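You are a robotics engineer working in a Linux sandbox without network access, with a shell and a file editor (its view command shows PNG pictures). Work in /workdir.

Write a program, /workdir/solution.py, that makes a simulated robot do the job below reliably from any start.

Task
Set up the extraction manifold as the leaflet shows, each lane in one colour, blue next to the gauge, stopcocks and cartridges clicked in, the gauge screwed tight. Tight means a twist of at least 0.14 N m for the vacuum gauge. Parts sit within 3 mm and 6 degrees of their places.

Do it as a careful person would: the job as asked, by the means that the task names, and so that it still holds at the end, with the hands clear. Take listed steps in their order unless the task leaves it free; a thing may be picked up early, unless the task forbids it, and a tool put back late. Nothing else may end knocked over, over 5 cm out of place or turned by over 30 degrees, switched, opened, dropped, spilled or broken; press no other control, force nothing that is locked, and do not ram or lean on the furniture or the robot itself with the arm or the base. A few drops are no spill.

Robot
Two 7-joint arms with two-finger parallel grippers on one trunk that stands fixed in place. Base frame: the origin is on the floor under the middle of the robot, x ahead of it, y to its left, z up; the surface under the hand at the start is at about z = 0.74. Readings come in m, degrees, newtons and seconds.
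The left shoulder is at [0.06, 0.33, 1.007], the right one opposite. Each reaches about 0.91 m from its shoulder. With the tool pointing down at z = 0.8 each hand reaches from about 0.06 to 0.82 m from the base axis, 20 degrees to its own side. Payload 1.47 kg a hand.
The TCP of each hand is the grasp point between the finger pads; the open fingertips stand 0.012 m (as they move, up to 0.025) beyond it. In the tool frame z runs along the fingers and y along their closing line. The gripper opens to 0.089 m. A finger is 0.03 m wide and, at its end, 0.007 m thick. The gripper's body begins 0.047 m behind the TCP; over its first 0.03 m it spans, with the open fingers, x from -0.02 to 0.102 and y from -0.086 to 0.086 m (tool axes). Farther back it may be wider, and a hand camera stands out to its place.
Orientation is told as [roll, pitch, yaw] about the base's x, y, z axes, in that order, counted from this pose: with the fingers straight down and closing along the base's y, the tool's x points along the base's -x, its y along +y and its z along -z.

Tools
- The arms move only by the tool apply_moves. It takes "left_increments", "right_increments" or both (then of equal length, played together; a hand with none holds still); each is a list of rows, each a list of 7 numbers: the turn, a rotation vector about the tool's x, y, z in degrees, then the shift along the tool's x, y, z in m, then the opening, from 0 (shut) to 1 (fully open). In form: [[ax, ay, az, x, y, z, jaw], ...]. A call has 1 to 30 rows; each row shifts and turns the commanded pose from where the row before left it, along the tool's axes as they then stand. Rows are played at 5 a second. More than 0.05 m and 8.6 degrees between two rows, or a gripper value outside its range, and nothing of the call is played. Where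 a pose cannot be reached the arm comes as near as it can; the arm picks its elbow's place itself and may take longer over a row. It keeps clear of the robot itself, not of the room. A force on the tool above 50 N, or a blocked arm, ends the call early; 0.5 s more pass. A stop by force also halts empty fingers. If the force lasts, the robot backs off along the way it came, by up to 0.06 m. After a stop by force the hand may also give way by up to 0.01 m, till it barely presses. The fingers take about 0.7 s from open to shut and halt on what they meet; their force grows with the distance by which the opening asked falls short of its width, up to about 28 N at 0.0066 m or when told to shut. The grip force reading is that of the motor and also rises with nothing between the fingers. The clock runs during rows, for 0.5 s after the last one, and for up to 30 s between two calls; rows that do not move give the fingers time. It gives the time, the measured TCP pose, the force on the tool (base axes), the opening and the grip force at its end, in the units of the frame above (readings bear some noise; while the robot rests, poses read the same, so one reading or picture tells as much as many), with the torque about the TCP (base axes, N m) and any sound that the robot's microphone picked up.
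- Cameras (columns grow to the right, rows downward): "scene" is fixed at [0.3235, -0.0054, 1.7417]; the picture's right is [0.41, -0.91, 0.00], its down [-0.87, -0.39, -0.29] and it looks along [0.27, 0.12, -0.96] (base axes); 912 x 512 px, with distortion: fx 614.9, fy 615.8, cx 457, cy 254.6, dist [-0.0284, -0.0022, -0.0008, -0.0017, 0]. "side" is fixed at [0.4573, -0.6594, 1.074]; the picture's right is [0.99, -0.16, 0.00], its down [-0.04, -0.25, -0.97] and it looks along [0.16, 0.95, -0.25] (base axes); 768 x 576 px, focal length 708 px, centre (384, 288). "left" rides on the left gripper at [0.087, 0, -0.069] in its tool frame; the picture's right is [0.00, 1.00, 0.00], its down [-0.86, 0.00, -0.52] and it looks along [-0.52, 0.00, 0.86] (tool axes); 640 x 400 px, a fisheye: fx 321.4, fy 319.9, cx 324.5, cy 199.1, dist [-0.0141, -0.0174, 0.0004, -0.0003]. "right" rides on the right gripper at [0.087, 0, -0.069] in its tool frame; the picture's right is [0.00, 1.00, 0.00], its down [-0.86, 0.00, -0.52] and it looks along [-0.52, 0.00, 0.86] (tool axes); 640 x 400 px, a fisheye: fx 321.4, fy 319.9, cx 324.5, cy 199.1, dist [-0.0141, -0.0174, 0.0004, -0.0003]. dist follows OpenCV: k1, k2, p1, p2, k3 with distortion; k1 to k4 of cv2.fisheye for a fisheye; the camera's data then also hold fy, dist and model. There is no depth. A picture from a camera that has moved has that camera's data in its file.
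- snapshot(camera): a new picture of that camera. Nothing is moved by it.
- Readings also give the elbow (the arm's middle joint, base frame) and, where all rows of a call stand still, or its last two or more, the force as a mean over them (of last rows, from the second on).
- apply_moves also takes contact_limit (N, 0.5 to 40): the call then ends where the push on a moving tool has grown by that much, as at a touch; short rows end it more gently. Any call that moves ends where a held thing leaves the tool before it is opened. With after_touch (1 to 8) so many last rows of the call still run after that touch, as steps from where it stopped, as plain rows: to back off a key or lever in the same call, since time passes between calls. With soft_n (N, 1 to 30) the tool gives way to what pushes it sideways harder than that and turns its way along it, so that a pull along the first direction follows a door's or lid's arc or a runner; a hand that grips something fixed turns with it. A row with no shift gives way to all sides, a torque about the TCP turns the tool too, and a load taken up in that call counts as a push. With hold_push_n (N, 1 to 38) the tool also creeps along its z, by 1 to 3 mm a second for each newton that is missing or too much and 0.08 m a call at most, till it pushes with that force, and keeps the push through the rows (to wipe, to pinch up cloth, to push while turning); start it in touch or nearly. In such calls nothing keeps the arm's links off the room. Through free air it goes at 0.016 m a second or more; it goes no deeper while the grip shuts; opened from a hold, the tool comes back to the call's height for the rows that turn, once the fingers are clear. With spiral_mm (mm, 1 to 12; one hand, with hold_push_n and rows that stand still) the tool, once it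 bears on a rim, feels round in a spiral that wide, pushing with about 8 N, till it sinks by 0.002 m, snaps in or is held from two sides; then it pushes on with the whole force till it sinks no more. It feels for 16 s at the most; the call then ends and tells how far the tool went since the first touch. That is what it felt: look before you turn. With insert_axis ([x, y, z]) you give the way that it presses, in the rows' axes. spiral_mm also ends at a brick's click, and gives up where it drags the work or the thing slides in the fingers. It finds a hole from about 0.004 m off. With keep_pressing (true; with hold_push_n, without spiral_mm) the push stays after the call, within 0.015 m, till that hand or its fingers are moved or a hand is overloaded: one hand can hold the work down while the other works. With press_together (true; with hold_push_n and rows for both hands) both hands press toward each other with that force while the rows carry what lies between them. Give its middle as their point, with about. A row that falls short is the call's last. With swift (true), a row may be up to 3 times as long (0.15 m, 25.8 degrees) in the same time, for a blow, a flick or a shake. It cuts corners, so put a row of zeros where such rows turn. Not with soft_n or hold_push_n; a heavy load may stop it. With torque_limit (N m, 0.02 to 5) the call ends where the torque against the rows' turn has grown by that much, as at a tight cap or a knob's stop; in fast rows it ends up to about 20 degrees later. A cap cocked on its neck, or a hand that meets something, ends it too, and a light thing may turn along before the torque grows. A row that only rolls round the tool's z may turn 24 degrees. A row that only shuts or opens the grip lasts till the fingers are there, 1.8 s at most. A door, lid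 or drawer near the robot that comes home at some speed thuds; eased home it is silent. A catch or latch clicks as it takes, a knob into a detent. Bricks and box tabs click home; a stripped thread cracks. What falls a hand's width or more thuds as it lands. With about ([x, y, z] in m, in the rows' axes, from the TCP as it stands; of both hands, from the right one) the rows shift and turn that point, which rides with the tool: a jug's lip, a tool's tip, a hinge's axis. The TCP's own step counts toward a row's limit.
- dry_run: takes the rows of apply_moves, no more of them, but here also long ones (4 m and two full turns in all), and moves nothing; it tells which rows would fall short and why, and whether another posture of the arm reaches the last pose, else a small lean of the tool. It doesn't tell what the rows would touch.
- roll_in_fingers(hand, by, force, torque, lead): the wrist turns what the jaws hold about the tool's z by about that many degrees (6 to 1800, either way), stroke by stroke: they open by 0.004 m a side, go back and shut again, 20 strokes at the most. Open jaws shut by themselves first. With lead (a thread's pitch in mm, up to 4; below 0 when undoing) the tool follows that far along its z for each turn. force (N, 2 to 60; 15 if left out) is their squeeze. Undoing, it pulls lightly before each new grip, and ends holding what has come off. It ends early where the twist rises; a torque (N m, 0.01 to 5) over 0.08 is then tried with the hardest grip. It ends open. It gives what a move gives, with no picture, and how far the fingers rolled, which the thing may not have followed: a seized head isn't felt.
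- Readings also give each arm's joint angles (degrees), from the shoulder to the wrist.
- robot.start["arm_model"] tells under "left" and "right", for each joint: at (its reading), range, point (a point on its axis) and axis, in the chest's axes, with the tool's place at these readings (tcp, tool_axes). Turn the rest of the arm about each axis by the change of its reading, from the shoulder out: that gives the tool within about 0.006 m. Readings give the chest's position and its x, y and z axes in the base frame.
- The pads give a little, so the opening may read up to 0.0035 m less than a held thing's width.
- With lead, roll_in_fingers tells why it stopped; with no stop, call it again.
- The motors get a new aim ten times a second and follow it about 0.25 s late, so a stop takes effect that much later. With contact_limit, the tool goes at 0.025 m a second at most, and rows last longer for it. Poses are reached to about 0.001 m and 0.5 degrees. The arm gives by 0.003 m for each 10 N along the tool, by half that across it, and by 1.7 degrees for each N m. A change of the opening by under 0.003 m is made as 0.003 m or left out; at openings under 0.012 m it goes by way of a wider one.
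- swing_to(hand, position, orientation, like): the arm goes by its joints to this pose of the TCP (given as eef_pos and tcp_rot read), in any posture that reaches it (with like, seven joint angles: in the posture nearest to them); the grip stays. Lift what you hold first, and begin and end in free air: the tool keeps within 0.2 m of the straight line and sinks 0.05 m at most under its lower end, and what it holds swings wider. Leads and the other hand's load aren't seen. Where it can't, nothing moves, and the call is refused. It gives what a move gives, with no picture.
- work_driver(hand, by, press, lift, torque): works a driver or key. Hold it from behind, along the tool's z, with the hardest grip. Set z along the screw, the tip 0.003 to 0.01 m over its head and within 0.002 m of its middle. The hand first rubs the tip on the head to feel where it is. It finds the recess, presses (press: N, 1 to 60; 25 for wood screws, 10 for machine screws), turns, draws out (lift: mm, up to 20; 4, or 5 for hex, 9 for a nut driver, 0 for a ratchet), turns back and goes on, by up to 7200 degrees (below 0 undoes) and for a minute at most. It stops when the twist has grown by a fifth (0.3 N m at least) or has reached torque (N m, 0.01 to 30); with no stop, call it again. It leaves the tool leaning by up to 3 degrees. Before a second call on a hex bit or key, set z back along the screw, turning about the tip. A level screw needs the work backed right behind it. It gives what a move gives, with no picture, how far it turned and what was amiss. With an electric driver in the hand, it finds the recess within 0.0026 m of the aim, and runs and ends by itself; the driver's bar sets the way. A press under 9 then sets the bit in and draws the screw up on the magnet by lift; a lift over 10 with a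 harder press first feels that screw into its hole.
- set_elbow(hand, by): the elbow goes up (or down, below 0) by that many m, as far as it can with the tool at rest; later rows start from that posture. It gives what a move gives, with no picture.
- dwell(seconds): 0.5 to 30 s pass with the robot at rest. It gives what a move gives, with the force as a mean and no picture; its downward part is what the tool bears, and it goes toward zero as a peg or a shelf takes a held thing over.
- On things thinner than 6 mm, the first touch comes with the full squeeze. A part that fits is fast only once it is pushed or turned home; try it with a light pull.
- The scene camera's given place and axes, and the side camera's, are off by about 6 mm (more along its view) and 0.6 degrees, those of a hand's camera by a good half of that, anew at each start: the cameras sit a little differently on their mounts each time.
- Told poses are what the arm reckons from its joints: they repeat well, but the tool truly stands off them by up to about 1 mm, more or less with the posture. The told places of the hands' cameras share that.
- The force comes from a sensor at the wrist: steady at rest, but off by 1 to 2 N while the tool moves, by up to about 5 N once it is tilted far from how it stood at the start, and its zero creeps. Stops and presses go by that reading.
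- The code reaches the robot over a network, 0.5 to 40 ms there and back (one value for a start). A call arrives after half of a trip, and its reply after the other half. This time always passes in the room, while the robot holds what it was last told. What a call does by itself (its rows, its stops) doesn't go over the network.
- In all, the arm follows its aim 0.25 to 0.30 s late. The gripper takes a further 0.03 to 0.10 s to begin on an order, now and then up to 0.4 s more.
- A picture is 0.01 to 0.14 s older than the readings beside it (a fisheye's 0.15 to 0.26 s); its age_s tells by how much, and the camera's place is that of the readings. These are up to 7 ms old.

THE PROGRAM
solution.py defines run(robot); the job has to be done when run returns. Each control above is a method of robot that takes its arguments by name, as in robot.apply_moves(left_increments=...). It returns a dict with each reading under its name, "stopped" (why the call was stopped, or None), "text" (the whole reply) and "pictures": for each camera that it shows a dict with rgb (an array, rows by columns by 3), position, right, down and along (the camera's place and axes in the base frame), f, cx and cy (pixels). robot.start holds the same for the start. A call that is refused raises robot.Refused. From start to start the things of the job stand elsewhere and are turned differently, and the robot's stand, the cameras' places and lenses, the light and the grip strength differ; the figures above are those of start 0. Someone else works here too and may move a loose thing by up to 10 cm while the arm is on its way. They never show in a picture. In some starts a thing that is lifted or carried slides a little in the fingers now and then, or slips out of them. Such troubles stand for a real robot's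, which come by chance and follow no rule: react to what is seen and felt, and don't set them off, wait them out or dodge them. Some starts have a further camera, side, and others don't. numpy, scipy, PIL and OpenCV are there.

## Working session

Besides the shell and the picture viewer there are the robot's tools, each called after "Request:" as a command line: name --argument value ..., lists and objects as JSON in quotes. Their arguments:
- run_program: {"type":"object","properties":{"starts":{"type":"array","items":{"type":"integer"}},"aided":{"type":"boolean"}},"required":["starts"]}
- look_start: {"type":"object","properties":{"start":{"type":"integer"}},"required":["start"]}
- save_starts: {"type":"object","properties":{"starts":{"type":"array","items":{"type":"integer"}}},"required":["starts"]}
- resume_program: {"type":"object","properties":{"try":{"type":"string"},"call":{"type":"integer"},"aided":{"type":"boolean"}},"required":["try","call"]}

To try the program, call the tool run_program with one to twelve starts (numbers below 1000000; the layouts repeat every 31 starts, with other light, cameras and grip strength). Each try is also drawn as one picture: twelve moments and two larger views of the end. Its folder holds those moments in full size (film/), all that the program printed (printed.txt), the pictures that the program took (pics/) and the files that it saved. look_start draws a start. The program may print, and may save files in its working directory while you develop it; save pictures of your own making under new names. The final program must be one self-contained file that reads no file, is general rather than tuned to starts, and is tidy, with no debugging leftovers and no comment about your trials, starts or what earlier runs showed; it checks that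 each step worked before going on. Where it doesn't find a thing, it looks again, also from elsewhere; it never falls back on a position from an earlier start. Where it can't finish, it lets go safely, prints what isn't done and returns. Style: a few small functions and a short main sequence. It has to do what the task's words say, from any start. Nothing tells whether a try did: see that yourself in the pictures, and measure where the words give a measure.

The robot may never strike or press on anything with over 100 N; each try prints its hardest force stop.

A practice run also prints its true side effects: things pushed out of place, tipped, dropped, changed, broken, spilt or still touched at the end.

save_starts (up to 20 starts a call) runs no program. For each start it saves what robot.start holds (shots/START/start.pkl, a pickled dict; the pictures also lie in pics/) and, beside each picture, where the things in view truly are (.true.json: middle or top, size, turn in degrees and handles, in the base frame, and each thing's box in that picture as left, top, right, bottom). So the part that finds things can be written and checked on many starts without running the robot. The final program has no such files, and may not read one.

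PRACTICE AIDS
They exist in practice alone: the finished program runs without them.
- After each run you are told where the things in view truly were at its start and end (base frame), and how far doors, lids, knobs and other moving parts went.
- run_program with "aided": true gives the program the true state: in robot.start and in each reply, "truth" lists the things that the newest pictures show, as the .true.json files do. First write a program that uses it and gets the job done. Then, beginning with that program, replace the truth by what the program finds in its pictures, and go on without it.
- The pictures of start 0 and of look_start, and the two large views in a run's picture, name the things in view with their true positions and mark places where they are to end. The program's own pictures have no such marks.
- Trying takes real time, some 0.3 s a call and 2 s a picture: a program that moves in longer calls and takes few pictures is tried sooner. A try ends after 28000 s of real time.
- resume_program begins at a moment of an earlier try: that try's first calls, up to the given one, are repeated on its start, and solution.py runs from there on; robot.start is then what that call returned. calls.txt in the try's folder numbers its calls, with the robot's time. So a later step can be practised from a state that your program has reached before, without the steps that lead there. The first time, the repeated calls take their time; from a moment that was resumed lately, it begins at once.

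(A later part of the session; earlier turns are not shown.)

```bash
cd /workdir && cat src/b_vision.py src/c_find.py
```

```text
# ---------------------------------------------------------------- seeing

Match = namedtuple('Match', 'score pose weight')  # how well a drawing fits (up to 1), where, and how much it explains


class View:
    """One picture and the pose of its camera (x to the right, y down, z along the view)."""

    def __init__(self, picture, camera):
        self.picture, self.camera, self.eye, self.layers, self.patches = picture, camera, camera[:3, 3], {}, {}
        rgb = picture['rgb'].astype(np.float32)
        bench = cv2.remap(rgb, self.grid((0.3, -0.45), (50, 90), TABLE, 0.01), None, cv2.INTER_NEAREST)
        lit = bench[bench.min(-1) > 45]
        tint = np.median(lit, 0) if len(lit) else 140
        self.rgb = cv2.GaussianBlur(rgb * 140 / tint, (0, 0), 0.6)  # the bench comes out a neutral grey

    def pixels(self, points):
        pic, k = self.picture, self.picture['dist']
        x, y, z = np.moveaxis((points - self.eye) @ self.camera[:3, :3], -1, 0)
        if pic['model'] == 'fisheye':
            r = np.hypot(x, y) + 1e-9
            t = np.arctan2(r, z)
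            gain = t * np.polyval([*k[3::-1], 1], np.minimum(t, 1.3) ** 2) / r
            u, v = x * gain, y * gain
        else:
            x, y = x / z, y / z
            rr = x * x + y * y
            gain = np.polyval([k[4], k[1], k[0], 1], rr)
            u = x * gain + 2 * k[2] * x * y + k[3] * (rr + 2 * x * x)
            v = y * gain + 2 * k[3] * x * y + k[2] * (rr + 2 * y * y)
        return np.stack([pic['f'] * u + pic['cx'], pic['fy'] * v + pic['cy']], -1)

    def shows(self, points):
        where = self.pixels(points)
        return np.all((where > 5) & (where < np.subtract(self.rgb.shape[1::-1], 5)))

    def onto(self, points, z):
        """Where the rays through these points meet the level z."""
        ray = np.asarray(points) - self.eye
        return self.eye + ray * (z - self.eye[2]) / np.minimum(ray[..., 2:], -0.01)

    def layer(self, name):
        """How much each pixel looks like a paint, from 0 to 1; 'tone' and 'shade' are its brightness."""
        if name not in self.layers:
            top = self.rgb.max(-1)
            if name == 'tone':
                layer = np.log(self.rgb.mean(-1) + 8) / 0.3
            elif name == 'shade':
                layer = np.log(self.rgb.min(-1) + 8) / 10
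            elif name == 'slate':
                blue = cv2.GaussianBlur(self.rgb @ np.float32([-0.7, -0.3, 1]) / (top + 20), (0, 0), 1)
                layer = np.clip((blue - 0.025) / 0.035, 0, 1) * (top > 30)
            elif name == 'paper':
                layer = cv2.GaussianBlur(self.rgb @ np.float32([1, -1, 0]) / (top + 20), (0, 0), 2) > 0.07
            else:
                hue, strength = HUES[name]
                off = np.abs(wrap(cv2.cvtColor(self.rgb, cv2.COLOR_RGB2HSV)[..., 0] - hue))
                saturation = (top - self.rgb.min(-1)) / (top + 20) / strength
                layer = np.clip((saturation - 0.3) / 0.35, 0, 1) * np.clip(((40 if name == 'green' else 22) - off) / 8, 0, 1)
            self.layers[name] = layer.astype(np.float32)
        return self.layers[name]

    def erase(self, name, solids):
        """Takes solids that are accounted for out of a layer."""
        for _, points in solids:
            outline = cv2.convexHull(np.int32(self.pixels(points)))
            cv2.fillConvexPoly(self.layer(name), outline, 0)
            cv2.polylines(self.layer(name), [outline], True, 0, 3)
        self.patches.pop(name, None)

    def grid(self, corner, size, z, step):
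        """The pixels of a grid on the level z, whose columns run along x and rows along y."""
        x, y = np.meshgrid(corner[0] + step * np.arange(size[0]), corner[1] + step * np.arange(size[1]))
        return self.pixels(np.stack([x, y, np.full_like(x, z)], -1)).astype(np.float32)

    def from_above(self, names, *grid):
        where = self.grid(*grid)
        return [cv2.remap(self.layer(name), where, None, cv2.INTER_LINEAR) for name in names]

    def bench(self):
        return self.grid(CORNER, (560, 840), TRAY_TOP, 1.5 * MM)

    def spots(self, colour, z, least=20, most=1700):
        """The middles of the patches of a colour (of so many mm²), taken to lie on the level z."""
        if colour not in self.patches:
            mask = cv2.remap(self.layer(colour), self.bench, None, cv2.INTER_LINEAR) > 0.3
            _, _, stats, middles = cv2.connectedComponentsWithStats(mask.astype(np.uint8))
            self.patches[colour] = sorted(zip(1.5 ** 2 * stats[1:, 4], map(tuple, CORNER + 1.5 * MM * middles[1:])))
        return [self.onto([*m, TRAY_TOP], z) for area, m in self.patches[colour][::-1] if least < area < most]


def edges(image):
    return np.tanh((cv2.GaussianBlur(image, (0, 0), 1) - cv2.GaussianBlur(image, (0, 0), 4)) / 0.15)


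def summit(values):
    """Where a parabola through three values has its top, counted from the middle one."""
    a, b, c = values
    return np.clip(0.5 * (a - c) / min(a - 2 * b + c, -1e-9), -1, 1)


def match(view, solids, T, reach, step, floor=0.0):
    """Slides a drawing of the solids, cut off at the floor, over the picture to where it fits best."""
    placed = [(paint, np.maximum(points, [-9, -9, floor])) for paint, points in moved(T, solids) if paint]
    placed.sort(key=lambda solid: -norm(solid[1].mean(0) - view.eye))
    z = np.mean([points[:, 2].mean() for _, points in placed])
    outlines = [(paint, view.onto(points, z)[:, :2]) for paint, points in placed]
    extent = np.vstack([outline for _, outline in outlines])
    corner = extent.min(0) - 8 * step
    size = np.minimum(np.ptp(extent, axis=0) / step + 17, 600).astype(int)
    names = sorted({'tone' if paint in TONES else 'shade' if paint in SHADES else paint for paint, _ in placed})
    pad = int(reach / step) + 1
    fit, full = 0, 1e-9
    for name, patch in zip(names, view.from_above(names, corner - pad * step, size + 2 * pad, z, step)):
        drawing = np.zeros(size[::-1], np.float32)
        for paint, outline in outlines:
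            value = {'tone': TONES, 'shade': SHADES}.get(name, {name: 1}).get(paint, 0)
            cv2.fillConvexPoly(drawing, cv2.convexHull(np.int32((outline - corner) / step * 16)), value, cv2.LINE_8, 4)
        drawing, weight = edges(drawing), 0.4 if name == 'tone' else 1
        fit = fit + weight * cv2.matchTemplate(edges(patch), drawing, cv2.TM_CCORR)
        full += weight * np.sum(drawing ** 2)
    row, col = np.add(np.unravel_index(fit[1:-1, 1:-1].argmax(), (2 * pad - 1,) * 2), 1)
    slide = np.array([col + summit(fit[row, col - 1:col + 2]), row + summit(fit[row - 1:row + 2, col])]) - pad
    weight = fit[row, col] / np.sqrt(full) * step / (view.eye[2] - z)
    return Match(fit[row, col] / full, pose([*slide * step, 0]) @ T, weight)


def best(matches):
    return max(matches, key=lambda m: m.score, default=Match(0, None, 0))


def swivel(view, solids, T, degrees, step, floor=0.0):
    """Improves a pose by turning it about the vertical, in steps that are halved from the given one."""
    found = match(view, solids, T, 5 * step, step, floor)
    for angle in degrees / np.array([1, 2, 4, 8]):
        middle = pose(carry(found.pose, np.vstack([points for _, points in solids]).mean(0)))
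        tries = middle @ turn('z', [-angle, angle]) @ inv(middle) @ found.pose
        found = best([found] + [match(view, solids, T, 3 * step, step, floor) for T in tries])
    return found


def sightings(view, marks, T, reach):
    """For each mark that is clearly seen: its middle on the thing, and its ray in the camera's frame."""
    seen = []
    for mark in marks:
        rough = match(view, mark, T, reach, 0.7 * MM)
        found = match(view, mark, rough.pose, 1.5 * MM, 0.4 * MM)
        middle = np.mean([points.mean(0) for _, points in mark], 0)
        if max(rough.score, found.score) > (0.3 if mark[0][0] == 'dark' else 0.4) and view.shows(carry(found.pose, middle)):
            ray = carry(inv(view.camera) @ found.pose, middle)
            seen.append((view, middle, ray / norm(ray)))
    return seen


def adjust(seen, T, height_doubt=0.5 * MM, mount_doubt=1e-4):
    """Fits a level thing's pose, and a correction of the camera's mount, to sightings of its marks.

    Returns both, and how many sightings agree with them."""
    def unpack(x):
        return (shift(*x[:3]) @ T @ turn('z', x[3]),
                pose(x[4:7] * MM, Rotation.from_rotvec(x[7:], degrees=True).as_matrix()))

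    def misses(x):
        thing, mount = unpack(x)
        points = [carry(inv(view.camera @ mount) @ thing, middle) for view, middle, _ in seen]
        return np.reshape([p / norm(p) - ray for p, (_, _, ray) in zip(points, seen)], (-1, 3)) / 0.002

    doubts = np.array([30, 30, height_doubt / MM, 10, *np.multiply([3, 3, 5, 0.4, 0.4, 0.4], mount_doubt)])
    x = least_squares(lambda x: np.r_[misses(x * doubts).ravel(), x], np.zeros(10), loss='soft_l1').x * doubts
    return *unpack(x), int(np.sum(norm(misses(x), axis=-1) < 6))


# ---------------------------------------------------------------- finding things

def find_by_lanes(view, solids, step):
    """A thing with the four coloured lanes, guessed from each pair of patches that lie the right distance apart."""
    spots = {colour: view.spots(colour, TABLE + max(p[:, 2].mean() for paint, p in solids if paint == colour)) for colour in LANES}
    guesses = []
    for a, b in itertools.combinations(LANES, 2):
        for p, q in itertools.product(spots[a], spots[b]):
            if abs(apart(p, q) / MM - LANES[a] + LANES[b]) < 6:
                guesses.append(flat(*p[:2], TABLE, bearing(p - q)) @ shift(-LANES[a]))
    found = best(match(view, solids, T, 4 * step, step) for T in guesses)
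    return swivel(view, solids, found.pose, 3, step) if guesses else found


def find_by_brass(view, solids, step):
    """The tank, guessed from each brass-coloured patch."""
    guesses = [match(view, solids, flat(*p[:2], TABLE, yaw) @ shift(-127), 6 * step, step)
               for p in view.spots('yellow', TABLE + 0.07, 250, 6000) for yaw in range(0, 360, 10)]
    return best(swivel(view, solids, m.pose, 4, step) for m in sorted(guesses, key=lambda m: -m.score)[:4])


def find_tray(view, step):
    mask = cv2.remap(view.layer('slate'), view.bench, None, cv2.INTER_LINEAR) > 0.5
    mask = cv2.morphologyEx(mask.astype(np.uint8), cv2.MORPH_OPEN, np.ones((5, 5)))
    solids, guesses = shape('tray'), []
    for outline in cv2.findContours(mask, cv2.RETR_EXTERNAL, cv2.CHAIN_APPROX_SIMPLE)[0]:
        middle, (a, b), yaw = cv2.minAreaRect(outline)
        if a * b > 4500:
            T = flat(*CORNER + np.multiply(middle, 1.5 * MM), TABLE, yaw + 90 * (b > a))
            guesses.append(swivel(view, solids, match(view, solids, T, 0.03, step).pose, 4, step))
    return best(guesses)


def find_backdrop(view, things):
    """A cautious relief of whatever large thing stands at the back of the bench, such as the leaflet."""
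    for thing in things:
        view.erase('paper', moved(thing.pose, thing.solids))
    mask = view.from_above(['paper'], CORNER, Relief.SIZE, TABLE, Relief.CELL)[0] > 0.5
    mask = cv2.morphologyEx(mask.astype(np.uint8), cv2.MORPH_CLOSE, np.ones((7, 7)))
    mask = cv2.morphologyEx(mask, cv2.MORPH_OPEN, np.ones((25, 25)))
    mask[:, :int(0.4 / Relief.CELL)] = 0
    mask = cv2.morphologyEx(mask, cv2.MORPH_CLOSE, np.ones((61, 61)))
    return TABLE - 0.004 + np.minimum(5 * Relief.CELL * cv2.distanceTransform(mask, cv2.DIST_L2, 3), 0.35)


def level_under(point, supports):
    """The height of the surface below a point: the bench, or the top of one of the supports."""
    for support in supports:
        slab = support.solids[0][1]
        if np.all(np.abs(carry(inv(support.pose), point)[:2]) < slab[:, :2].max(0)):
            return support.pose[2, 3] + slab[:, 2].max()
    return TABLE


def laid(kind, floor):
    """The pose of a part that lies along x."""
    return pose([0, 0, floor + KINDS[kind].width / 2 * MM]) @ turn('y', 88 if kind == 'cartridge' else 90)


def stances(kind, floor):
    """The ways in which a part may rest on a level, as poses over the origin, and how likely each is."""
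    odds = (1 if floor == TABLE else 0.85) * (0.85 if kind == 'tube' else 1)
    ways = [(turn('z', yaw) @ laid(kind, floor), odds) for yaw in range(0, 360, 30)]
    if floor == TRAY_TOP:
        ways.append((pose([0, 0, TABLE + KINDS[kind].stowed * MM]), 1))
    if kind == 'cartridge':
        ways.append((pose([0, 0, floor + KINDS[kind].top * MM]) @ turn('x', 180), 0.9 * odds))
    return ways


def find_part(view, colour, spot, supports, step):
    """The part and the stance that explain a coloured patch best."""
    around = np.array([[0, 0, 0], [0.02, 0, 0], [-0.02, 0, 0], [0, 0.02, 0], [0, -0.02, 0]])
    floors = {round(level_under(view.onto(spot, z) + d, supports), 3) for z in (0.75, 0.8, 0.86) for d in around}
    guesses = []
    for kind, floor in itertools.product(PARTS, floors):
        for stance, odds in stances(kind, floor):
            part = Thing(kind, colour, stance)
            T = pose(view.onto(spot, part.middle[2]) - part.middle) @ stance
            if abs(level_under(T[:3, 3], supports) - floor) < 0.03:
                part.score, part.pose, weight = match(view, part.solids, T, 10 * MM, 1.5 * step, floor)
                if abs(level_under(part.middle, supports) - floor) < 0.002:
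                    guesses.append((weight * odds, part, floor, odds))
    guesses.sort(key=lambda guess: -guess[0])
    finer = []
    for _, part, floor, odds in [g for kind in PARTS for g in [g for g in guesses if g[1].kind == kind][:4]]:
        found = (swivel(view, part.solids, part.pose, 10, step, floor) if part.lying
                 else match(view, part.solids, part.pose, 3 * step, step, floor))
        finer.append((found.weight * odds, replace(part, pose=found.pose, score=found.score * odds)))
    return max(finer, key=lambda guess: guess[0], default=(0, Thing('tube')))[1]


def shaded(solids):
    return [('body', points) for _, points in solids]


def find_handle(view, stopcock, under=(), floor=0.0):
    """Where a stopcock's handle points. If it stands, brightness tells that best: colour fades next to the white."""
    def weight(twist):
        solids = moved(stopcock.pose, replace(stopcock, twist=twist).solids + list(under))
        if not stopcock.lying:
            (_, knob), (_, lever) = moved(stopcock.pose @ turn('z', twist), HANDLE)
            solids = shaded(s for s in solids if s[0] in LANES) + [('flank', knob), ('flank', lever), ('lit', lever[1::2])]
        return match(view, solids, np.eye(4), 1.2 * MM, 0.3 * MM, floor).weight

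    if stopcock.lying:
        return max((80, 180, 280), key=weight)
    weights = [weight(twist) for twist in range(0, 360, 10)]
    k = np.argmax(weights)
    return 10 * (k + summit(np.roll(weights, 1 - k)[:3]))


def find_parts(view, wanted, supports, step):
    """The small parts at the wanted places. Each one found is taken out of the picture, so that those it touches show."""
    parts = []
    for colour in LANES:
        tried = []
        while spots := [p for p in view.spots(colour, TRAY_TOP + 0.01)
                        if wanted(p) and all(apart(p, q) > 3 * MM for q in tried)]:
            tried.append(spots[0])
            part = find_part(view, colour, spots[0], supports, step)
            if part.score > 0.4:
                if part.kind == 'stopcock' and step < MM:
                    floor = level_under(part.middle, supports)
                    part.twist = find_handle(view, part, floor=floor)
                    score, part.pose, _ = match(view, part.solids, part.pose, 1.2 * MM, 0.3 * MM, floor)
                    part.score = max(part.score, score)
                parts.append(part)
                view.erase(colour, moved(part.pose, part.solids))
    return parts
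```

```bash
cd /workdir && cat src/d_arm.py src/f_bench.py
```

```text
# ---------------------------------------------------------------- the arms

OPEN, RELEASE = 0.089, 0.007  # the widest opening; how far the fingers open to let go
DOWN = turn('y', 180)
LINKS = [(0, 0, 0), (0, 0, 0), (0.0525, 0, 0.293), (-0.0775, 0, 0.3426), (0, 0, 0), (-0.076, 0, 0.097), (0, 0, 0.1497)]
CAMERA = pose([0.087, 0, -0.069], np.array([[0, 1, 0], [-0.8557, 0, -0.5175], [-0.5175, 0, 0.8557]]).T)
FINGER = [((-15, 15), (0, 7), (-12, 0)), ((-15, 15), (0, 12.5), (-38, -12)), ((-10, 10), (0, 20), (-46, -38)),
          ((-7, 7), (0, 31), (-52, -46)), ((-7, 7), (0, 41), (-58, -52)), ((-7, 7), (0, 50), (-72, -58))]
PALM = [((-21, 30), (-54, 54), (-77, -46)), ((-41, 41), (-55, 55), (-120, -77)), ((-61, -33), (-30, 30), (-124, -77)),
        ((30, 115), (-17, 17), (-104, -55)), ((-48, 48), (-48, 48), (-260, -120))]


def shoulder(side):
    return np.array([0.06, 0.33 * side, 1.007])


def fingertip(gap):
    """How far the fingertips stand beyond the TCP at an opening."""
    return np.interp(gap, [0, 0.013, 0.027, 0.044, 0.067, 0.089], [0.0247, 0.0254, 0.0256, 0.024, 0.020, 0.0128])


def shell(xs, ys, zs, spacing):
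    """Points all over the faces of a box given in mm."""
    ticks = [np.linspace(a, b, int(abs(b - a) / spacing) + 2) for a, b in (xs, ys, zs)]
    points = np.stack(np.meshgrid(*ticks), -1).reshape(-1, 3)
    return MM * points[np.any((points == points.min(0)) | (points == points.max(0)), axis=1)]


def outline(thing):
    """Points all over a thing, in its own frame."""
    return np.vstack([shell(*np.array([points.min(0), points.max(0)]).T / MM, 10) for _, points in thing.solids])


@functools.cache
def hand_points(gap):
    finger = np.vstack([shell(*part, 7) for part in FINGER]) + [0, gap / 2, fingertip(gap)]
    return np.vstack([finger, finger * [1, -1, 1], *(shell(*part, 16) for part in PALM)])


def forward(side, joints):
    """The tool's pose for each row of joint angles."""
    R, p = np.eye(3), shoulder(side)
    for axis, angle, link in zip('zyzyzyz', joints.T, LINKS):
        R = R @ rotation(axis, -side * angle if axis == 'z' else angle)
        p = p + R @ link
    return pose(p, R * [-1, -1, 1])


def zyz(R):
    return np.degrees([np.arctan2(R[:, 1, 2], R[:, 0, 2]), np.arccos(np.clip(R[:, 2, 2], -1, 1)),
                       np.arctan2(R[:, 2, 1], -R[:, 2, 0])])


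def inverse(side, tools, flare):
    """Joint angles for tool poses, with the elbow swung out by so many degrees, and the strain of each posture."""
    z = tools[:, :3, 2]
    wrist = target = tools[:, :3, 3] - 0.2467 * z - shoulder(side)
    for _ in range(12):
        d = norm(wrist, axis=-1)
        bend = np.arccos(np.clip((d * d - 0.2977 ** 2 - 0.3513 ** 2) / (2 * 0.2977 * 0.3513), -1, 1))
        lean = np.arccos(wrist[:, 2] / d) - np.arctan2(0.3513 * np.sin(bend), 0.2977 + 0.3513 * np.cos(bend))
        upper = (Rotation.from_rotvec(-side * flare * wrist / d[:, None], degrees=True).as_matrix()
                 @ rotation('z', bearing(wrist)) @ rotation('y', np.degrees(lean) - 10.16))
        fore = upper @ rotation('y', np.degrees(bend) + 22.91)
        offset = fore[:, :, 2] - z * np.sum(fore[:, :, 2] * z, -1, keepdims=True)
        miss = target - 0.076 * offset / (norm(offset, axis=-1, keepdims=True) + 1e-9) - wrist
        wrist = wrist + 0.7 * miss
    q = np.stack([*zyz(upper), np.degrees(bend) + 22.91, *zyz(fore.transpose(0, 2, 1) @ tools[:, :3, :3] * [-1, -1, 1])], -1)
    q[:, :3] = np.where(np.abs(q[:, 2:3]) > 90, wrap(q[:, :3] * [1, -1, 1] + [180, 0, 180]), q[:, :3])
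    q[:, ::2] *= -side
    room = (apart(wrist + shoulder(side), shoulder(-side)) - 0.245) / (3 * MM)  # from the other arm
    spare = np.min([q[:, 3] - 38, 165 - q[:, 3], q[:, 5] - 14, 150 - q[:, 5], 168 - np.abs(q[:, ::2]).max(-1), room], 0)
    strain = flare / 15 + np.abs(q[:, 2]) / 60 + np.maximum(15 - spare, 0) / 5
    return q, np.where((spare > 0) & (norm(miss, axis=-1) < 2 * MM), strain, np.inf)


def posture(side, tools):
    """The easiest joint angles for each tool pose, and their strain; that is infinite for a pose out of reach."""
    joints, strains = zip(*(inverse(side, tools, flare) for flare in (0, 30, 60)))
    pick = np.argmin(strains, 0), np.arange(len(tools))
    return np.array(joints)[pick], np.array(strains)[pick]


class Arm:
    def __init__(self, robot, name):
        self.robot, self.name, self.side = robot, name, 1 if name == 'left' else -1
        self.reply, self.mount, self.gap = robot.start, CAMERA, OPEN
        self.load = None  # the thing held, with its pose in the tool's frame
        self.taken = None  # the plan by which it was gripped
        self.heard = ''
        self.shunned = []  # the joint angles of postures that led to trouble

    def read(self, what):
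        return np.array(self.reply[f'{self.name}_{what}'])

    @property
    def tool(self):
        roll, pitch, yaw = self.read('tcp_rot')
        return pose(self.read('eef_pos')) @ turn('z', yaw) @ turn('y', pitch) @ turn('x', roll) @ DOWN

    @property
    def points(self):
        """Points all over the hand and what it holds, in the tool's frame."""
        hand = hand_points(round(max(self.gap, float(self.read('grip_width'))), 3))
        return np.vstack([hand, carry(self.load.pose, outline(self.load))]) if self.load else hand

    def call(self, control, **arguments):
        """Runs one of the robot's controls. Returns why it stopped early, if it did."""
        try:
            self.reply = getattr(self.robot, control)(**arguments)
        except self.robot.Refused as refusal:
            raise Trouble(f'the {self.name} arm refused a move: {refusal}') from None
        self.heard += ''.join(line for line in self.reply['text'].splitlines() if 'heard' in line)
        if self.load and self.gap == 0 and self.read('grip_width') < 0.004:
            lost, self.load = self.load, None
            raise Trouble(f'{lost} slipped out of the fingers')
        return self.reply['stopped']

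    def play(self, rows, **options):
        rows = [[*map(float, row), min(float(self.gap) / OPEN, 1)] for row in rows]
        for first in range(0, len(rows), 30):
            if stopped := self.call('apply_moves', **{f'{self.name}_increments': rows[first:first + 30]}, **options):
                return stopped

    def rest(self, rows=2, **options):
        return self.play(np.zeros((rows, 6)), **options)

    def grip(self, gap):
        self.gap = gap
        self.rest(3)
        return float(self.read('grip_width'))

    def move(self, goal, step=0.02, **options):
        """Moves the tool in a straight line."""
        way = inv(self.tool) @ goal
        swing = Rotation.from_matrix(way[:3, :3]).as_rotvec(degrees=True)
        count = int(max(norm(way[:3, 3]) / step, norm(swing) / 8)) + 1
        slides = Rotation.from_rotvec(-np.outer(np.arange(count), swing) / count, degrees=True).apply(way[:3, 3] / count)
        return self.play([[*swing / count, *slide] for slide in slides] + [np.zeros(6)], **options)

    def swing(self, joints, goal):
        """Goes to a pose by the joints."""
        R = goal[:3, :3] @ DOWN[:3, :3]
        yaw = bearing(R[:, 0]) if abs(R[2, 0]) < 0.9999 else bearing(R[:, 1]) - 90
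        R = rotation('z', -yaw) @ R
        angles = np.degrees([np.arctan2(-R[1, 2], R[1, 1]), np.arctan2(-R[2, 0], R[0, 0])]).tolist() + [float(wrap(yaw))]
        if stopped := self.call('swing_to', hand=self.name, position=goal[:3, 3].tolist(), orientation=angles, like=joints.tolist()):
            raise Trouble(f'the {self.name} arm was stopped on its way: {stopped}')

    def look(self):
        self.rest()
        return View(self.robot.snapshot(camera=self.name)['pictures'][self.name], self.tool @ self.mount)


# ---------------------------------------------------------------- what is known of the bench

def seat(kind, colour=None):
    """Where a thing belongs, in the tank's frame."""
    return shift(137 if kind == 'gauge' else LANES.get(colour, 0), 0, KINDS[kind].seat)


def lanes_of(kind):
    return [(ring if kind == 'rack' else port)(colour) for colour in LANES]


class Bench:
    def __init__(self, robot):
        self.robot, self.left, self.right = robot, Arm(robot, 'left'), Arm(robot, 'right')
        self.tank = self.tray = self.scene = None
        self.loose, self.fitted = [], []  # the poses of fitted things are in the tank's frame
        self.backdrop = np.full(Relief.SIZE[::-1], TABLE - 0.004, np.float32)
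        self.scene_error = np.zeros(3)

    def has(self, kind, colour=None):
        return any((thing.kind, thing.colour) == (kind, colour) for thing in self.fitted)

    def known(self, kind, colour=None):
        return max((t for t in self.loose if (t.kind, t.colour) == (kind, colour)), key=lambda t: t.score, default=None)

    def manifold(self):
        return [self.tank] + [replace(t, pose=self.tank.pose @ t.pose) for t in self.fitted] if self.tank else []

    def relief(self, without=()):
        things = [t for t in (self.tray, *self.loose) if t and t not in without]
        return Relief(self.backdrop, things + ([] if self.tank in without else self.manifold()))

    def stack(self, colour):
        """The solids that show in one lane of the manifold, in the tank's frame."""
        base, kinds = ('lid', PARTS[1:]) if self.has('lid') else ('rack', PARTS[:1])
        solids = moved(seat(base), (port if base == 'lid' else ring)(colour))
        return solids + [s for t in self.fitted if t.colour == colour and t.kind in kinds for s in moved(t.pose, t.solids)]

    def marks(self, kind):
        """The marks by which the seat for a kind of thing is measured."""
        if not self.has('rack'):
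            return [[foot] for foot in FEET] + [BRASS]
        if kind in PARTS:
            return [self.stack(colour) for colour in LANES if not self.has(kind, colour)]
        return [self.stack(colour) for colour in LANES] + [BRASS] * 2

    def hands(self, first):
        """The arms whose cameras have been measured, the given one first."""
        return sorted((arm for arm in (self.left, self.right) if arm.mount is not CAMERA), key=lambda arm: arm is not first)

    def park(self, arm):
        goal = aimed([0.33, 0.66 * arm.side, 1.0], 0)
        if apart(arm.tool[:3, 3], goal[:3, 3]) > 0.02:
            travel(arm, goal, self.relief())

    def use(self, arm):
        self.park(self.right if arm is self.left else self.left)
        return arm

    def survey(self):
        """Parks the arms and finds everything anew, roughly, in the scene picture."""
        self.park(self.left)
        self.park(self.right)
        picture = self.robot.snapshot(camera='scene')['pictures']['scene']
        axes = np.array([picture['right'], picture['down'], picture['along']]).T
        view = self.scene = View(picture, pose(picture['position'] - self.scene_error, axes))
        tank, tray = self.spot(view, 'tank'), find_tray(view, 2 * MM)
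        if min(tank.score, tray.score) < 0.3:
            raise Trouble('the tank or the tray is not to be seen')
        self.tank, self.tray, self.loose = Thing('tank', None, tank.pose), Thing('tray', None, tray.pose), []
        for kind in ('rack', 'lid', 'gauge'):
            if not self.has(kind) and kind not in [arm.load.kind for arm in (self.left, self.right) if arm.load]:
                found = self.spot(view, kind)
                self.loose += [Thing(kind, None, found.pose, found.score)] * int(found.score > 0.4)
        self.backdrop = find_backdrop(view, [self.tray, *self.loose, *self.manifold()])
        self.observe(view, self.tray.middle, 0.36, 1.2 * MM)
        log('survey', *[f'{t}@{t.middle.round(3)}' for t in self.loose], f'tank {tank.score:.2f} tray {tray.score:.2f}', check=self.tank)  #dev

    def spot(self, view, kind, step=1.5 * MM):
        """Finds one of the large things in the scene picture."""
        if kind == 'gauge':
            found = match(view, shape(kind), pose([*self.tray.pose[:2, 3], TRAY_TOP]), 0.13, step)
            return match(view, shape(kind), found.pose, 3 * MM, step)
        if kind != 'tank':
            return find_by_lanes(view, shape(kind), step)
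        if not self.has('rack'):
            return find_by_brass(view, BRASS + FEET, step)
        solids = [solid for colour in LANES for solid in self.stack(colour)]
        solids += moved(seat('gauge'), shape('gauge')) if self.has('gauge') else BRASS
        return best([find_by_lanes(view, solids, step), swivel(view, solids, self.tank.pose, 3, step)]
                    + [find_by_brass(view, solids, step) for _ in range(not self.has('lid'))])

    def observe(self, view, centre, radius, step=0.7 * MM):
        """Updates the tray and the small parts near a place from a picture. Returns the parts seen."""
        tray = swivel(view, self.tray.solids, self.tray.pose, 2, 1.5 * MM)
        if tray.score > 0.35:
            self.tray.pose = tray.pose
        for thing in self.manifold() + [t for t in self.loose if t.kind not in PARTS]:
            for colour in LANES:
                view.erase(colour, [solid for solid in moved(thing.pose, thing.solids) if solid[0] == colour])
        supports = [self.tray] + [t for t in self.manifold() if t.kind == 'lid']
        backdrop = Relief(self.backdrop, [])
        seen = find_parts(view, lambda p: apart(p, centre) < radius and backdrop.above(p) > -0.03, supports, step)
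        for part in seen:
            part.score *= 1 if step < MM else 0.5
        self.loose = [old for old in self.loose if not any(same_patch(view, old, new) for new in seen)] + seen
        return seen

    def look_at(self, arm, point, ahead=0, height=90, headings=np.arange(0, 360, 15), costs=0, then=None):
        """Takes a picture with the point so many mm ahead of the tool toward the camera, and below it."""
        relief = self.relief()
        heading, tilt = grid(headings, [-20, -10, 0, 10, 20, 30, 40])
        tools = relief.lifted(aimed(point, heading, tilt) @ shift(-ahead, 0, -height), arm.points)
        cost = posture(arm.side, tools)[1] + detour(arm, tools, then) + np.abs(tilt) / 7 + np.resize(costs, len(tools))
        cost += 20 * norm(tools[:, :3, 3] - point, axis=-1) + 4 * relief.hides(point + [0, 0, 0.01], tools)
        travel(arm, tools[np.argmin(cost)], relief)
        return arm.look()

    def calibrate(self, arm, T):
        """Measures how the hand's camera sits, from three sides of the rack. Returns the rack's pose."""
        centre = carry(T, [0, 0, 0.04])
        outward = bearing(centre - shoulder(arm.side))
        views = [self.look_at(arm, centre, 0, 115, outward + angle + np.array([-15, 0, 15])) for angle in (-100, 0, 100)]
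        mount = np.eye(4)
        for reach in (0.025, 0.005):
            seen = [s for view in views for s in sightings(View(view.picture, view.camera @ mount), lanes_of('rack'), T, reach)]
            T, change, agreeing = adjust(seen, T, 0.2 * MM, 1)
            mount = mount @ change
            log('calibrate', arm.name, agreeing, len(seen), mount[:3, 3] / MM, Rotation.from_matrix(mount[:3, :3]).as_rotvec(degrees=True), check=('rack', T))  #dev
        if agreeing < max(8, len(seen) - 1):
            raise Trouble(f'the {arm.name} camera does not see the rack clearly')
        arm.mount = arm.mount @ mount
        return T

    def measure(self, arm, kind=None, then=None):
        """Measures where the manifold stands, by the marks for a kind of thing. Returns the picture."""
        marks = self.marks(kind)
        for _ in range(3):
            T = self.tank.pose
            middle = np.mean([points.mean(0) for mark in marks for _, points in mark], 0)
            point = carry(T, [middle[0] / 2, 0, 0.12 if self.has('lid') else 0.06])
            angles = np.array([-120, -105, -90, -75, -60, 60, 75, 90, 105, 120])
            view = self.look_at(arm, point, 50, 70, bearing(T[:3, 0]) + angles, np.abs(np.abs(angles) - 90) / 10, then)
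            seen = sightings(view, marks, T, 0.02)
            T, _, agreeing = adjust(seen, T)
            log('measure', kind, agreeing, len(seen), len(marks), (inv(self.tank.pose) @ T)[:3, 3] / MM, check=('tank', T))  #dev
            if agreeing > len(marks) / 2:
                self.tank.pose = flat(*T[:2, 3], TABLE, bearing(T[:3, 0]))
                return view
            self.survey()
        raise Trouble('the manifold is not to be seen clearly')

    def inspect(self, arm, thing, facing=(-90, 90)):
        """Looks at a thing's seat from a side, and notes whether it is there. Returns the picture and its pose, if so."""
        place = replace(thing, pose=seat(thing.kind, thing.colour), twist=None)
        self.fitted = [t for t in self.fitted if (t.kind, t.colour) != (thing.kind, thing.colour)]
        bare = self.stack(thing.colour) if thing.colour else []
        self.fitted.append(place)
        angle, side = grid(np.arange(-30, 31, 15), facing)
        top = carry(self.tank.pose, place.at(KINDS[thing.kind].top - 12))
        view = self.look_at(arm, top, 0, 65, bearing(self.tank.pose[:3, 0]) + side + angle, np.abs(angle) / 15)
        paint = shaded if thing.kind == 'stopcock' else list
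        there, empty = (match(view, paint(solids), self.tank.pose, 0.012, 0.6 * MM) if solids else Match(0, None, 0)
                        for solids in (bare + moved(place.pose, place.solids), bare))
        log('inspect', thing, there.score, there.weight, empty.score, empty.weight, (there.pose - self.tank.pose)[:3, 3] / MM, check=replace(place, pose=there.pose @ place.pose))  #dev
        if there.score > 0.4 and there.weight > empty.weight:
            self.tank.pose = there.pose
            return view
        self.fitted.pop()

    def sweep(self, arm):
        """Looks over the tray from both its ends, and at each part seen only roughly."""
        for end in (-1, 1):
            point = carry(self.tray.pose, [0.05 * end, 0, 0.04])
            self.observe(self.look_at(arm, point, -10, 150), point, 0.17)
        for part in [t for t in self.loose if t.kind in PARTS and t.score < 0.45]:
            if part in self.loose and self.known(part.kind, part.colour).score < 0.45:
                self.loose.remove(part)
                self.observe(self.look_at(arm, part.middle), part.middle, 0.06)

    def find(self, arm, kind, colour):
        """Where a loose thing is. If that isn't known, it is looked for from several places."""
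        if not self.known(kind, colour):
            self.survey()
        if not self.known(kind, colour) and kind in PARTS:
            self.sweep(arm)
            corners = [carry(self.tray.pose, [x, y, 0.04]) for x in (-0.06, 0.06) for y in (-0.06, 0.06)]
            for point in self.scene.spots(colour, TRAY_TOP, 8) + corners:
                in_reach = Relief(self.backdrop, []).above(point) > 0 and apart(point, shoulder(arm.side)) < 0.9
                if in_reach and not self.known(kind, colour):
                    self.observe(self.look_at(arm, point), point, 0.1)
        if not self.known(kind, colour):
            raise Trouble(f'{Thing(kind, colour)} is not to be found')
        return self.known(kind, colour)

    def confirm(self, view, thing):
        """The thing as a close picture shows it, or None if it isn't there."""
        self.loose.remove(thing)
        if thing.kind in PARTS:
            seen = [t for t in self.observe(view, view.onto(thing.middle, TRAY_TOP + 0.01), 0.07)
                    if (t.kind, t.colour) == (thing.kind, thing.colour)]
            return max(seen, key=lambda t: t.score, default=None)
        if thing.kind == 'gauge':
            score, T, _ = match(view, thing.solids, match(view, thing.solids, thing.pose, 0.03, MM).pose, 2 * MM, 0.4 * MM)
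        else:
            marks = lanes_of(thing.kind)
            T, _, agreeing = adjust(sightings(view, marks, thing.pose, 0.025), thing.pose)
            score, T = (agreeing > 2) * 1.0, flat(*T[:2, 3], TABLE, bearing(T[:3, 0]))
        if score > 0.5:
            self.loose.append(replace(thing, pose=T, score=score))
            return self.loose[-1]


def same_patch(view, old, new):
    """Whether two sightings of one colour lie at the same spot of a picture."""
    return old.colour == new.colour and apart(view.onto(old.middle, new.middle[2]), new.middle) < 0.014
```

```bash
cd /workdir && ls dev runs shots && cat dev/u15.py dev/u16.py dev/fake.py dev/x_nudge.py dev/build.py
```

```text
dev:
base0.py
base1.py
build.py
cal0.py
cal_left0.npy
cal_right0.npy
colstat.py
e1.py
e2.py
e3.py
e4.py
e5.py
e6.py
e7.py
e8.py
ed.py
fake.py
geo.py
ik2.py
ik3.py
intray.pkl
k1.py
kin.py
lg.sh
m1.py
m2.py
m3.py
meas.py
meas2.py
meas3.py
mont.py
mounts008.pkl
onlid.pkl
pics.py
replay.py
rt.py
show.py
state012.py
t1.py
t2.py
t3.py
tab.py
tp.py
u1.py
u10.py
u11.py
u12.py
u13.py
u14.py
u15.py
u16.py
u2.py
u3.py
u4.py
u5.py
u6.py
u7.py
u8.py
u9.py
v1.py
v10.py
v11.py
v12.py
v13.py
v2.py
v3.py
v4.py
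v5.py
v6.py
v7.py
v8.py
v9.py
vt.py
x_nudge.py
z_log.py

runs:
003_start0
004_start0
005_start0
006_start0
007_start0
008_start1
008_start13
008_start23
008_start27
008_start5
008_start9
009_start12
009_start20
010_start28
011_start0
012_start0
012_start4
013_start0
013_start3
014_start0
015_start0
016_start26
016_start4
016_start8
017_start26
018_start32
018_start34
018_start38
018_start40
019_start13
019_start21

shots:
0
1
10
11
12
13
14
15
16
17
18
19
2
20
21
22
23
24
25
26
27
28
29
3
30
4
5
6
7
8
9
from fake import *
for n in ([int(a) for a in sys.argv[1:]] or range(31)):
    b=true_bench(n); b.loose=[t for t in b.loose if t.kind!='rack']; b.fitted=[Thing('rack',None,seat('rack'))]
    b.left.mount=b.right.mount=CAMERA.copy(); t0=time.time()
    lid=[t for t in b.loose if t.kind=='lid']; cs,rs=zip(*(tank_route(b,m) for m in ([],lid,lid+[t for t in b.loose if t.lying]))); k=np.argmin(np.add(cs,(0,4,12))); route=rs[k]
    if route: b.tank.pose=pose(route[-1])@b.tank.pose
    out=[]
    if k: b.loose=[t for t in b.loose if t.kind!='lid']
    for step,thing in job():
        if step is not fit or thing.kind=='rack': continue
        t=b.known(thing.kind,thing.colour); word=''
        if t:
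            for _ in range(3):
                hand,plan,goals=plan_for(b,b.right if t.kind!='lid' else b.left,t,())
                word+=('%s%s%.0f'%('L' if hand is b.left else '','a' if goals else '',plan.cost))
                if not goals or np.isinf(plan.cost): break
                held=inv(plan.tool)@t.pose; t.pose=placing(hand,held,plan.width,goals,b.relief([t]))[0]@held; word+='>'
            b.loose.remove(t)
        out.append(word or '-'); b.fitted.append(Thing(thing.kind,thing.colour,seat(thing.kind,thing.colour),0,thing.twist))
    print(n,np.round(cs),k,b.tank.pose[:2,3].round(2),round(bearing(b.tank.pose[:3,0])),*out[:4],'|',*out[4:6],'|',*out[6:10],'|',*out[10:],flush=True)
from fake import *
ims=[];labs=[]
for n,c in ((3,'green'),(4,'red'),(8,'yellow'),(11,'yellow'),(12,'red'),(13,'blue'),(16,'yellow'),(21,'blue'),(22,'yellow'),(23,'green'),(24,'red'),(30,'green')):
    b=true_bench(n); t=b.known('stopcock',c); b.loose=[x for x in b.loose if x.kind in PARTS[1:]]
    im=relief_image(b.relief()); H,W=im.shape[:2]
    r=int(H-1-(t.middle[0]-CORNER[0])/Relief.CELL); cc=int(W-1-(t.middle[1]-CORNER[1])/Relief.CELL)
    im=cv2.copyMakeBorder(im,60,60,60,60,cv2.BORDER_CONSTANT)
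    pic=b.robot.start['pictures']['scene']; v=View(pic,pose(pic['position'],np.array([pic['right'],pic['down'],pic['along']]).T))
    top=cv2.remap(pic['rgb'][...,::-1],v.grid(t.middle[:2]-0.09,(240,240),0.75,0.75*MM),None,cv2.INTER_CUBIC).transpose(1,0,2)[::-1,::-1]
    ims+=[cv2.resize(im[r:r+120,cc:cc+120],(240,240),interpolation=cv2.INTER_NEAREST),top.copy()]; labs+=[f'{n} {t.middle[:2].round(2)}','']
mont(ims,8,'/workdir/view/a.png',1,labs)
from replay import *
import json
class Fake:
    def __init__(s,n): s.start=pickle.load(open(f'/workdir/shots/{n}/start.pkl','rb'))
def truth(n):
    T={}
    for f in sorted(glob.glob(f'/workdir/shots/{n}/pics/*.true.json')):
        T.update({t['name']:t for t in json.load(open(f))['things']})
    return T
def true_bench(n):
    DEV['file']=open('/tmp/replay.log','w')
    r=Fake(n); b=Bench(r); T=truth(n)
    pic=r.start['pictures']['scene']; v=View(pic,pose(pic['position'],np.array([pic['right'],pic['down'],pic['along']]).T))
    t=T['manifold tank']; b.tank=Thing('tank',None,flat(*t['centre'][:2],TABLE,t['yaw'])@shift(-24))
    t_x=t['centre'][0]
    g=T['vacuum gauge']; b.loose=[Thing('gauge',None,flat(*g['centre'][:2],TRAY_TOP,0),1)]
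    yaw=g['yaw']+90
    b.tray=Thing('tray',None,flat(*g['centre'][:2],TABLE,yaw)@shift(85))
    for k,nm in (('rack','tube rack'),('lid','manifold lid')): b.loose.append(Thing(k,None,flat(*T[nm]['centre'][:2],TABLE,T[nm]['yaw']),1))
    for c in LANES:
        for k in PARTS:
            t=T.get(c+' '+NAMES.get(k,k))
            if not t: continue
            if t['tilt']<5: P=flat(*t['centre'][:2],TABLE+KINDS[k].stowed*MM,t['yaw']-90); tw=0 if k=='stopcock' else None
            else: P=flat(*t['centre'][:2],0,t['yaw']-90)@laid(k,TABLE)@shift(z=-MID[k]); tw=80 if k=='stopcock' else None
            if k=='stopcock': P=P@turn('z',tw)@shift(-3.35)@turn('z',-tw)
            b.loose.append(Thing(k,c,P,1,tw))
    b.backdrop=find_backdrop(v,[b.tray,*b.loose,b.tank])
    b.backdrop[:,:int((t_x+0.07-CORNER[0])/Relief.CELL)]=TABLE-0.004
    for a in (b.left,b.right):
        a.reply=dict(r.start); a.reply[a.name+'_joint angles']=posture(a.side,aimed([0.5,0.1*a.side,0.95],0)[None])[0][0]
    return b
def run(robot):
    bench = Bench(robot)
    try:
        get_bearings(bench, None, False)
        bench.calibrate(bench.use(bench.right), bench.known('rack').pose); bench.sweep(bench.right); arm = bench.right
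        for c in LANES:
            t = bench.known('stopcock', c)
            if t and t.lying:
                for k in range(2):
                    t = bench.confirm(bench.look_at(bench.use(arm), t.middle), t)
                    if not t: log('LOST', c); break
                    relief = bench.relief([t]); tools, widths, gaps, costs = map(np.array, zip(*grasps(t, True)))
                    tr = DEV['truth'][c + ' stopcock']
                    log('STATE', t, t.twist, 'direct', (costs + effort(arm, tools, gaps, relief)).min(), tr['centre'], tr['yaw'], tr['tilt'], bench.tray.pose[:2, 3], check=t)
                    if k == 0: nudge(bench, arm, t)
    except Exception: log('CRASH', traceback.format_exc()[-600:])
"""build.py [final | exp FILE | resume RUN CALL]"""
import glob,sys,re,pickle,zlib,base64
src=''.join(open(f).read() for f in sorted(glob.glob('/workdir/src/[a-y]_*.py')))
if 'final' in sys.argv: src=''.join(l for l in src.splitlines(True) if not l.rstrip().endswith('#dev'))
else:
    if 'exp' in sys.argv: src+='\n\n'+open(sys.argv[sys.argv.index('exp')+1]).read()
    src+=open('/workdir/dev/z_log.py').read()
    if 'resume' in sys.argv:
        k=sys.argv.index('resume'); f=glob.glob(f'/workdir/runs/{sys.argv[k+1]}*/state_{sys.argv[k+2]}.pkl')[0]
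        src+=f"\nDEV['state']={base64.b64encode(zlib.compress(open(f,'rb').read()))!r}\n"
open('/workdir/solution.py','w').write(src); compile(src,'solution.py','exec'); print(len(src.splitlines()),'lines')
```

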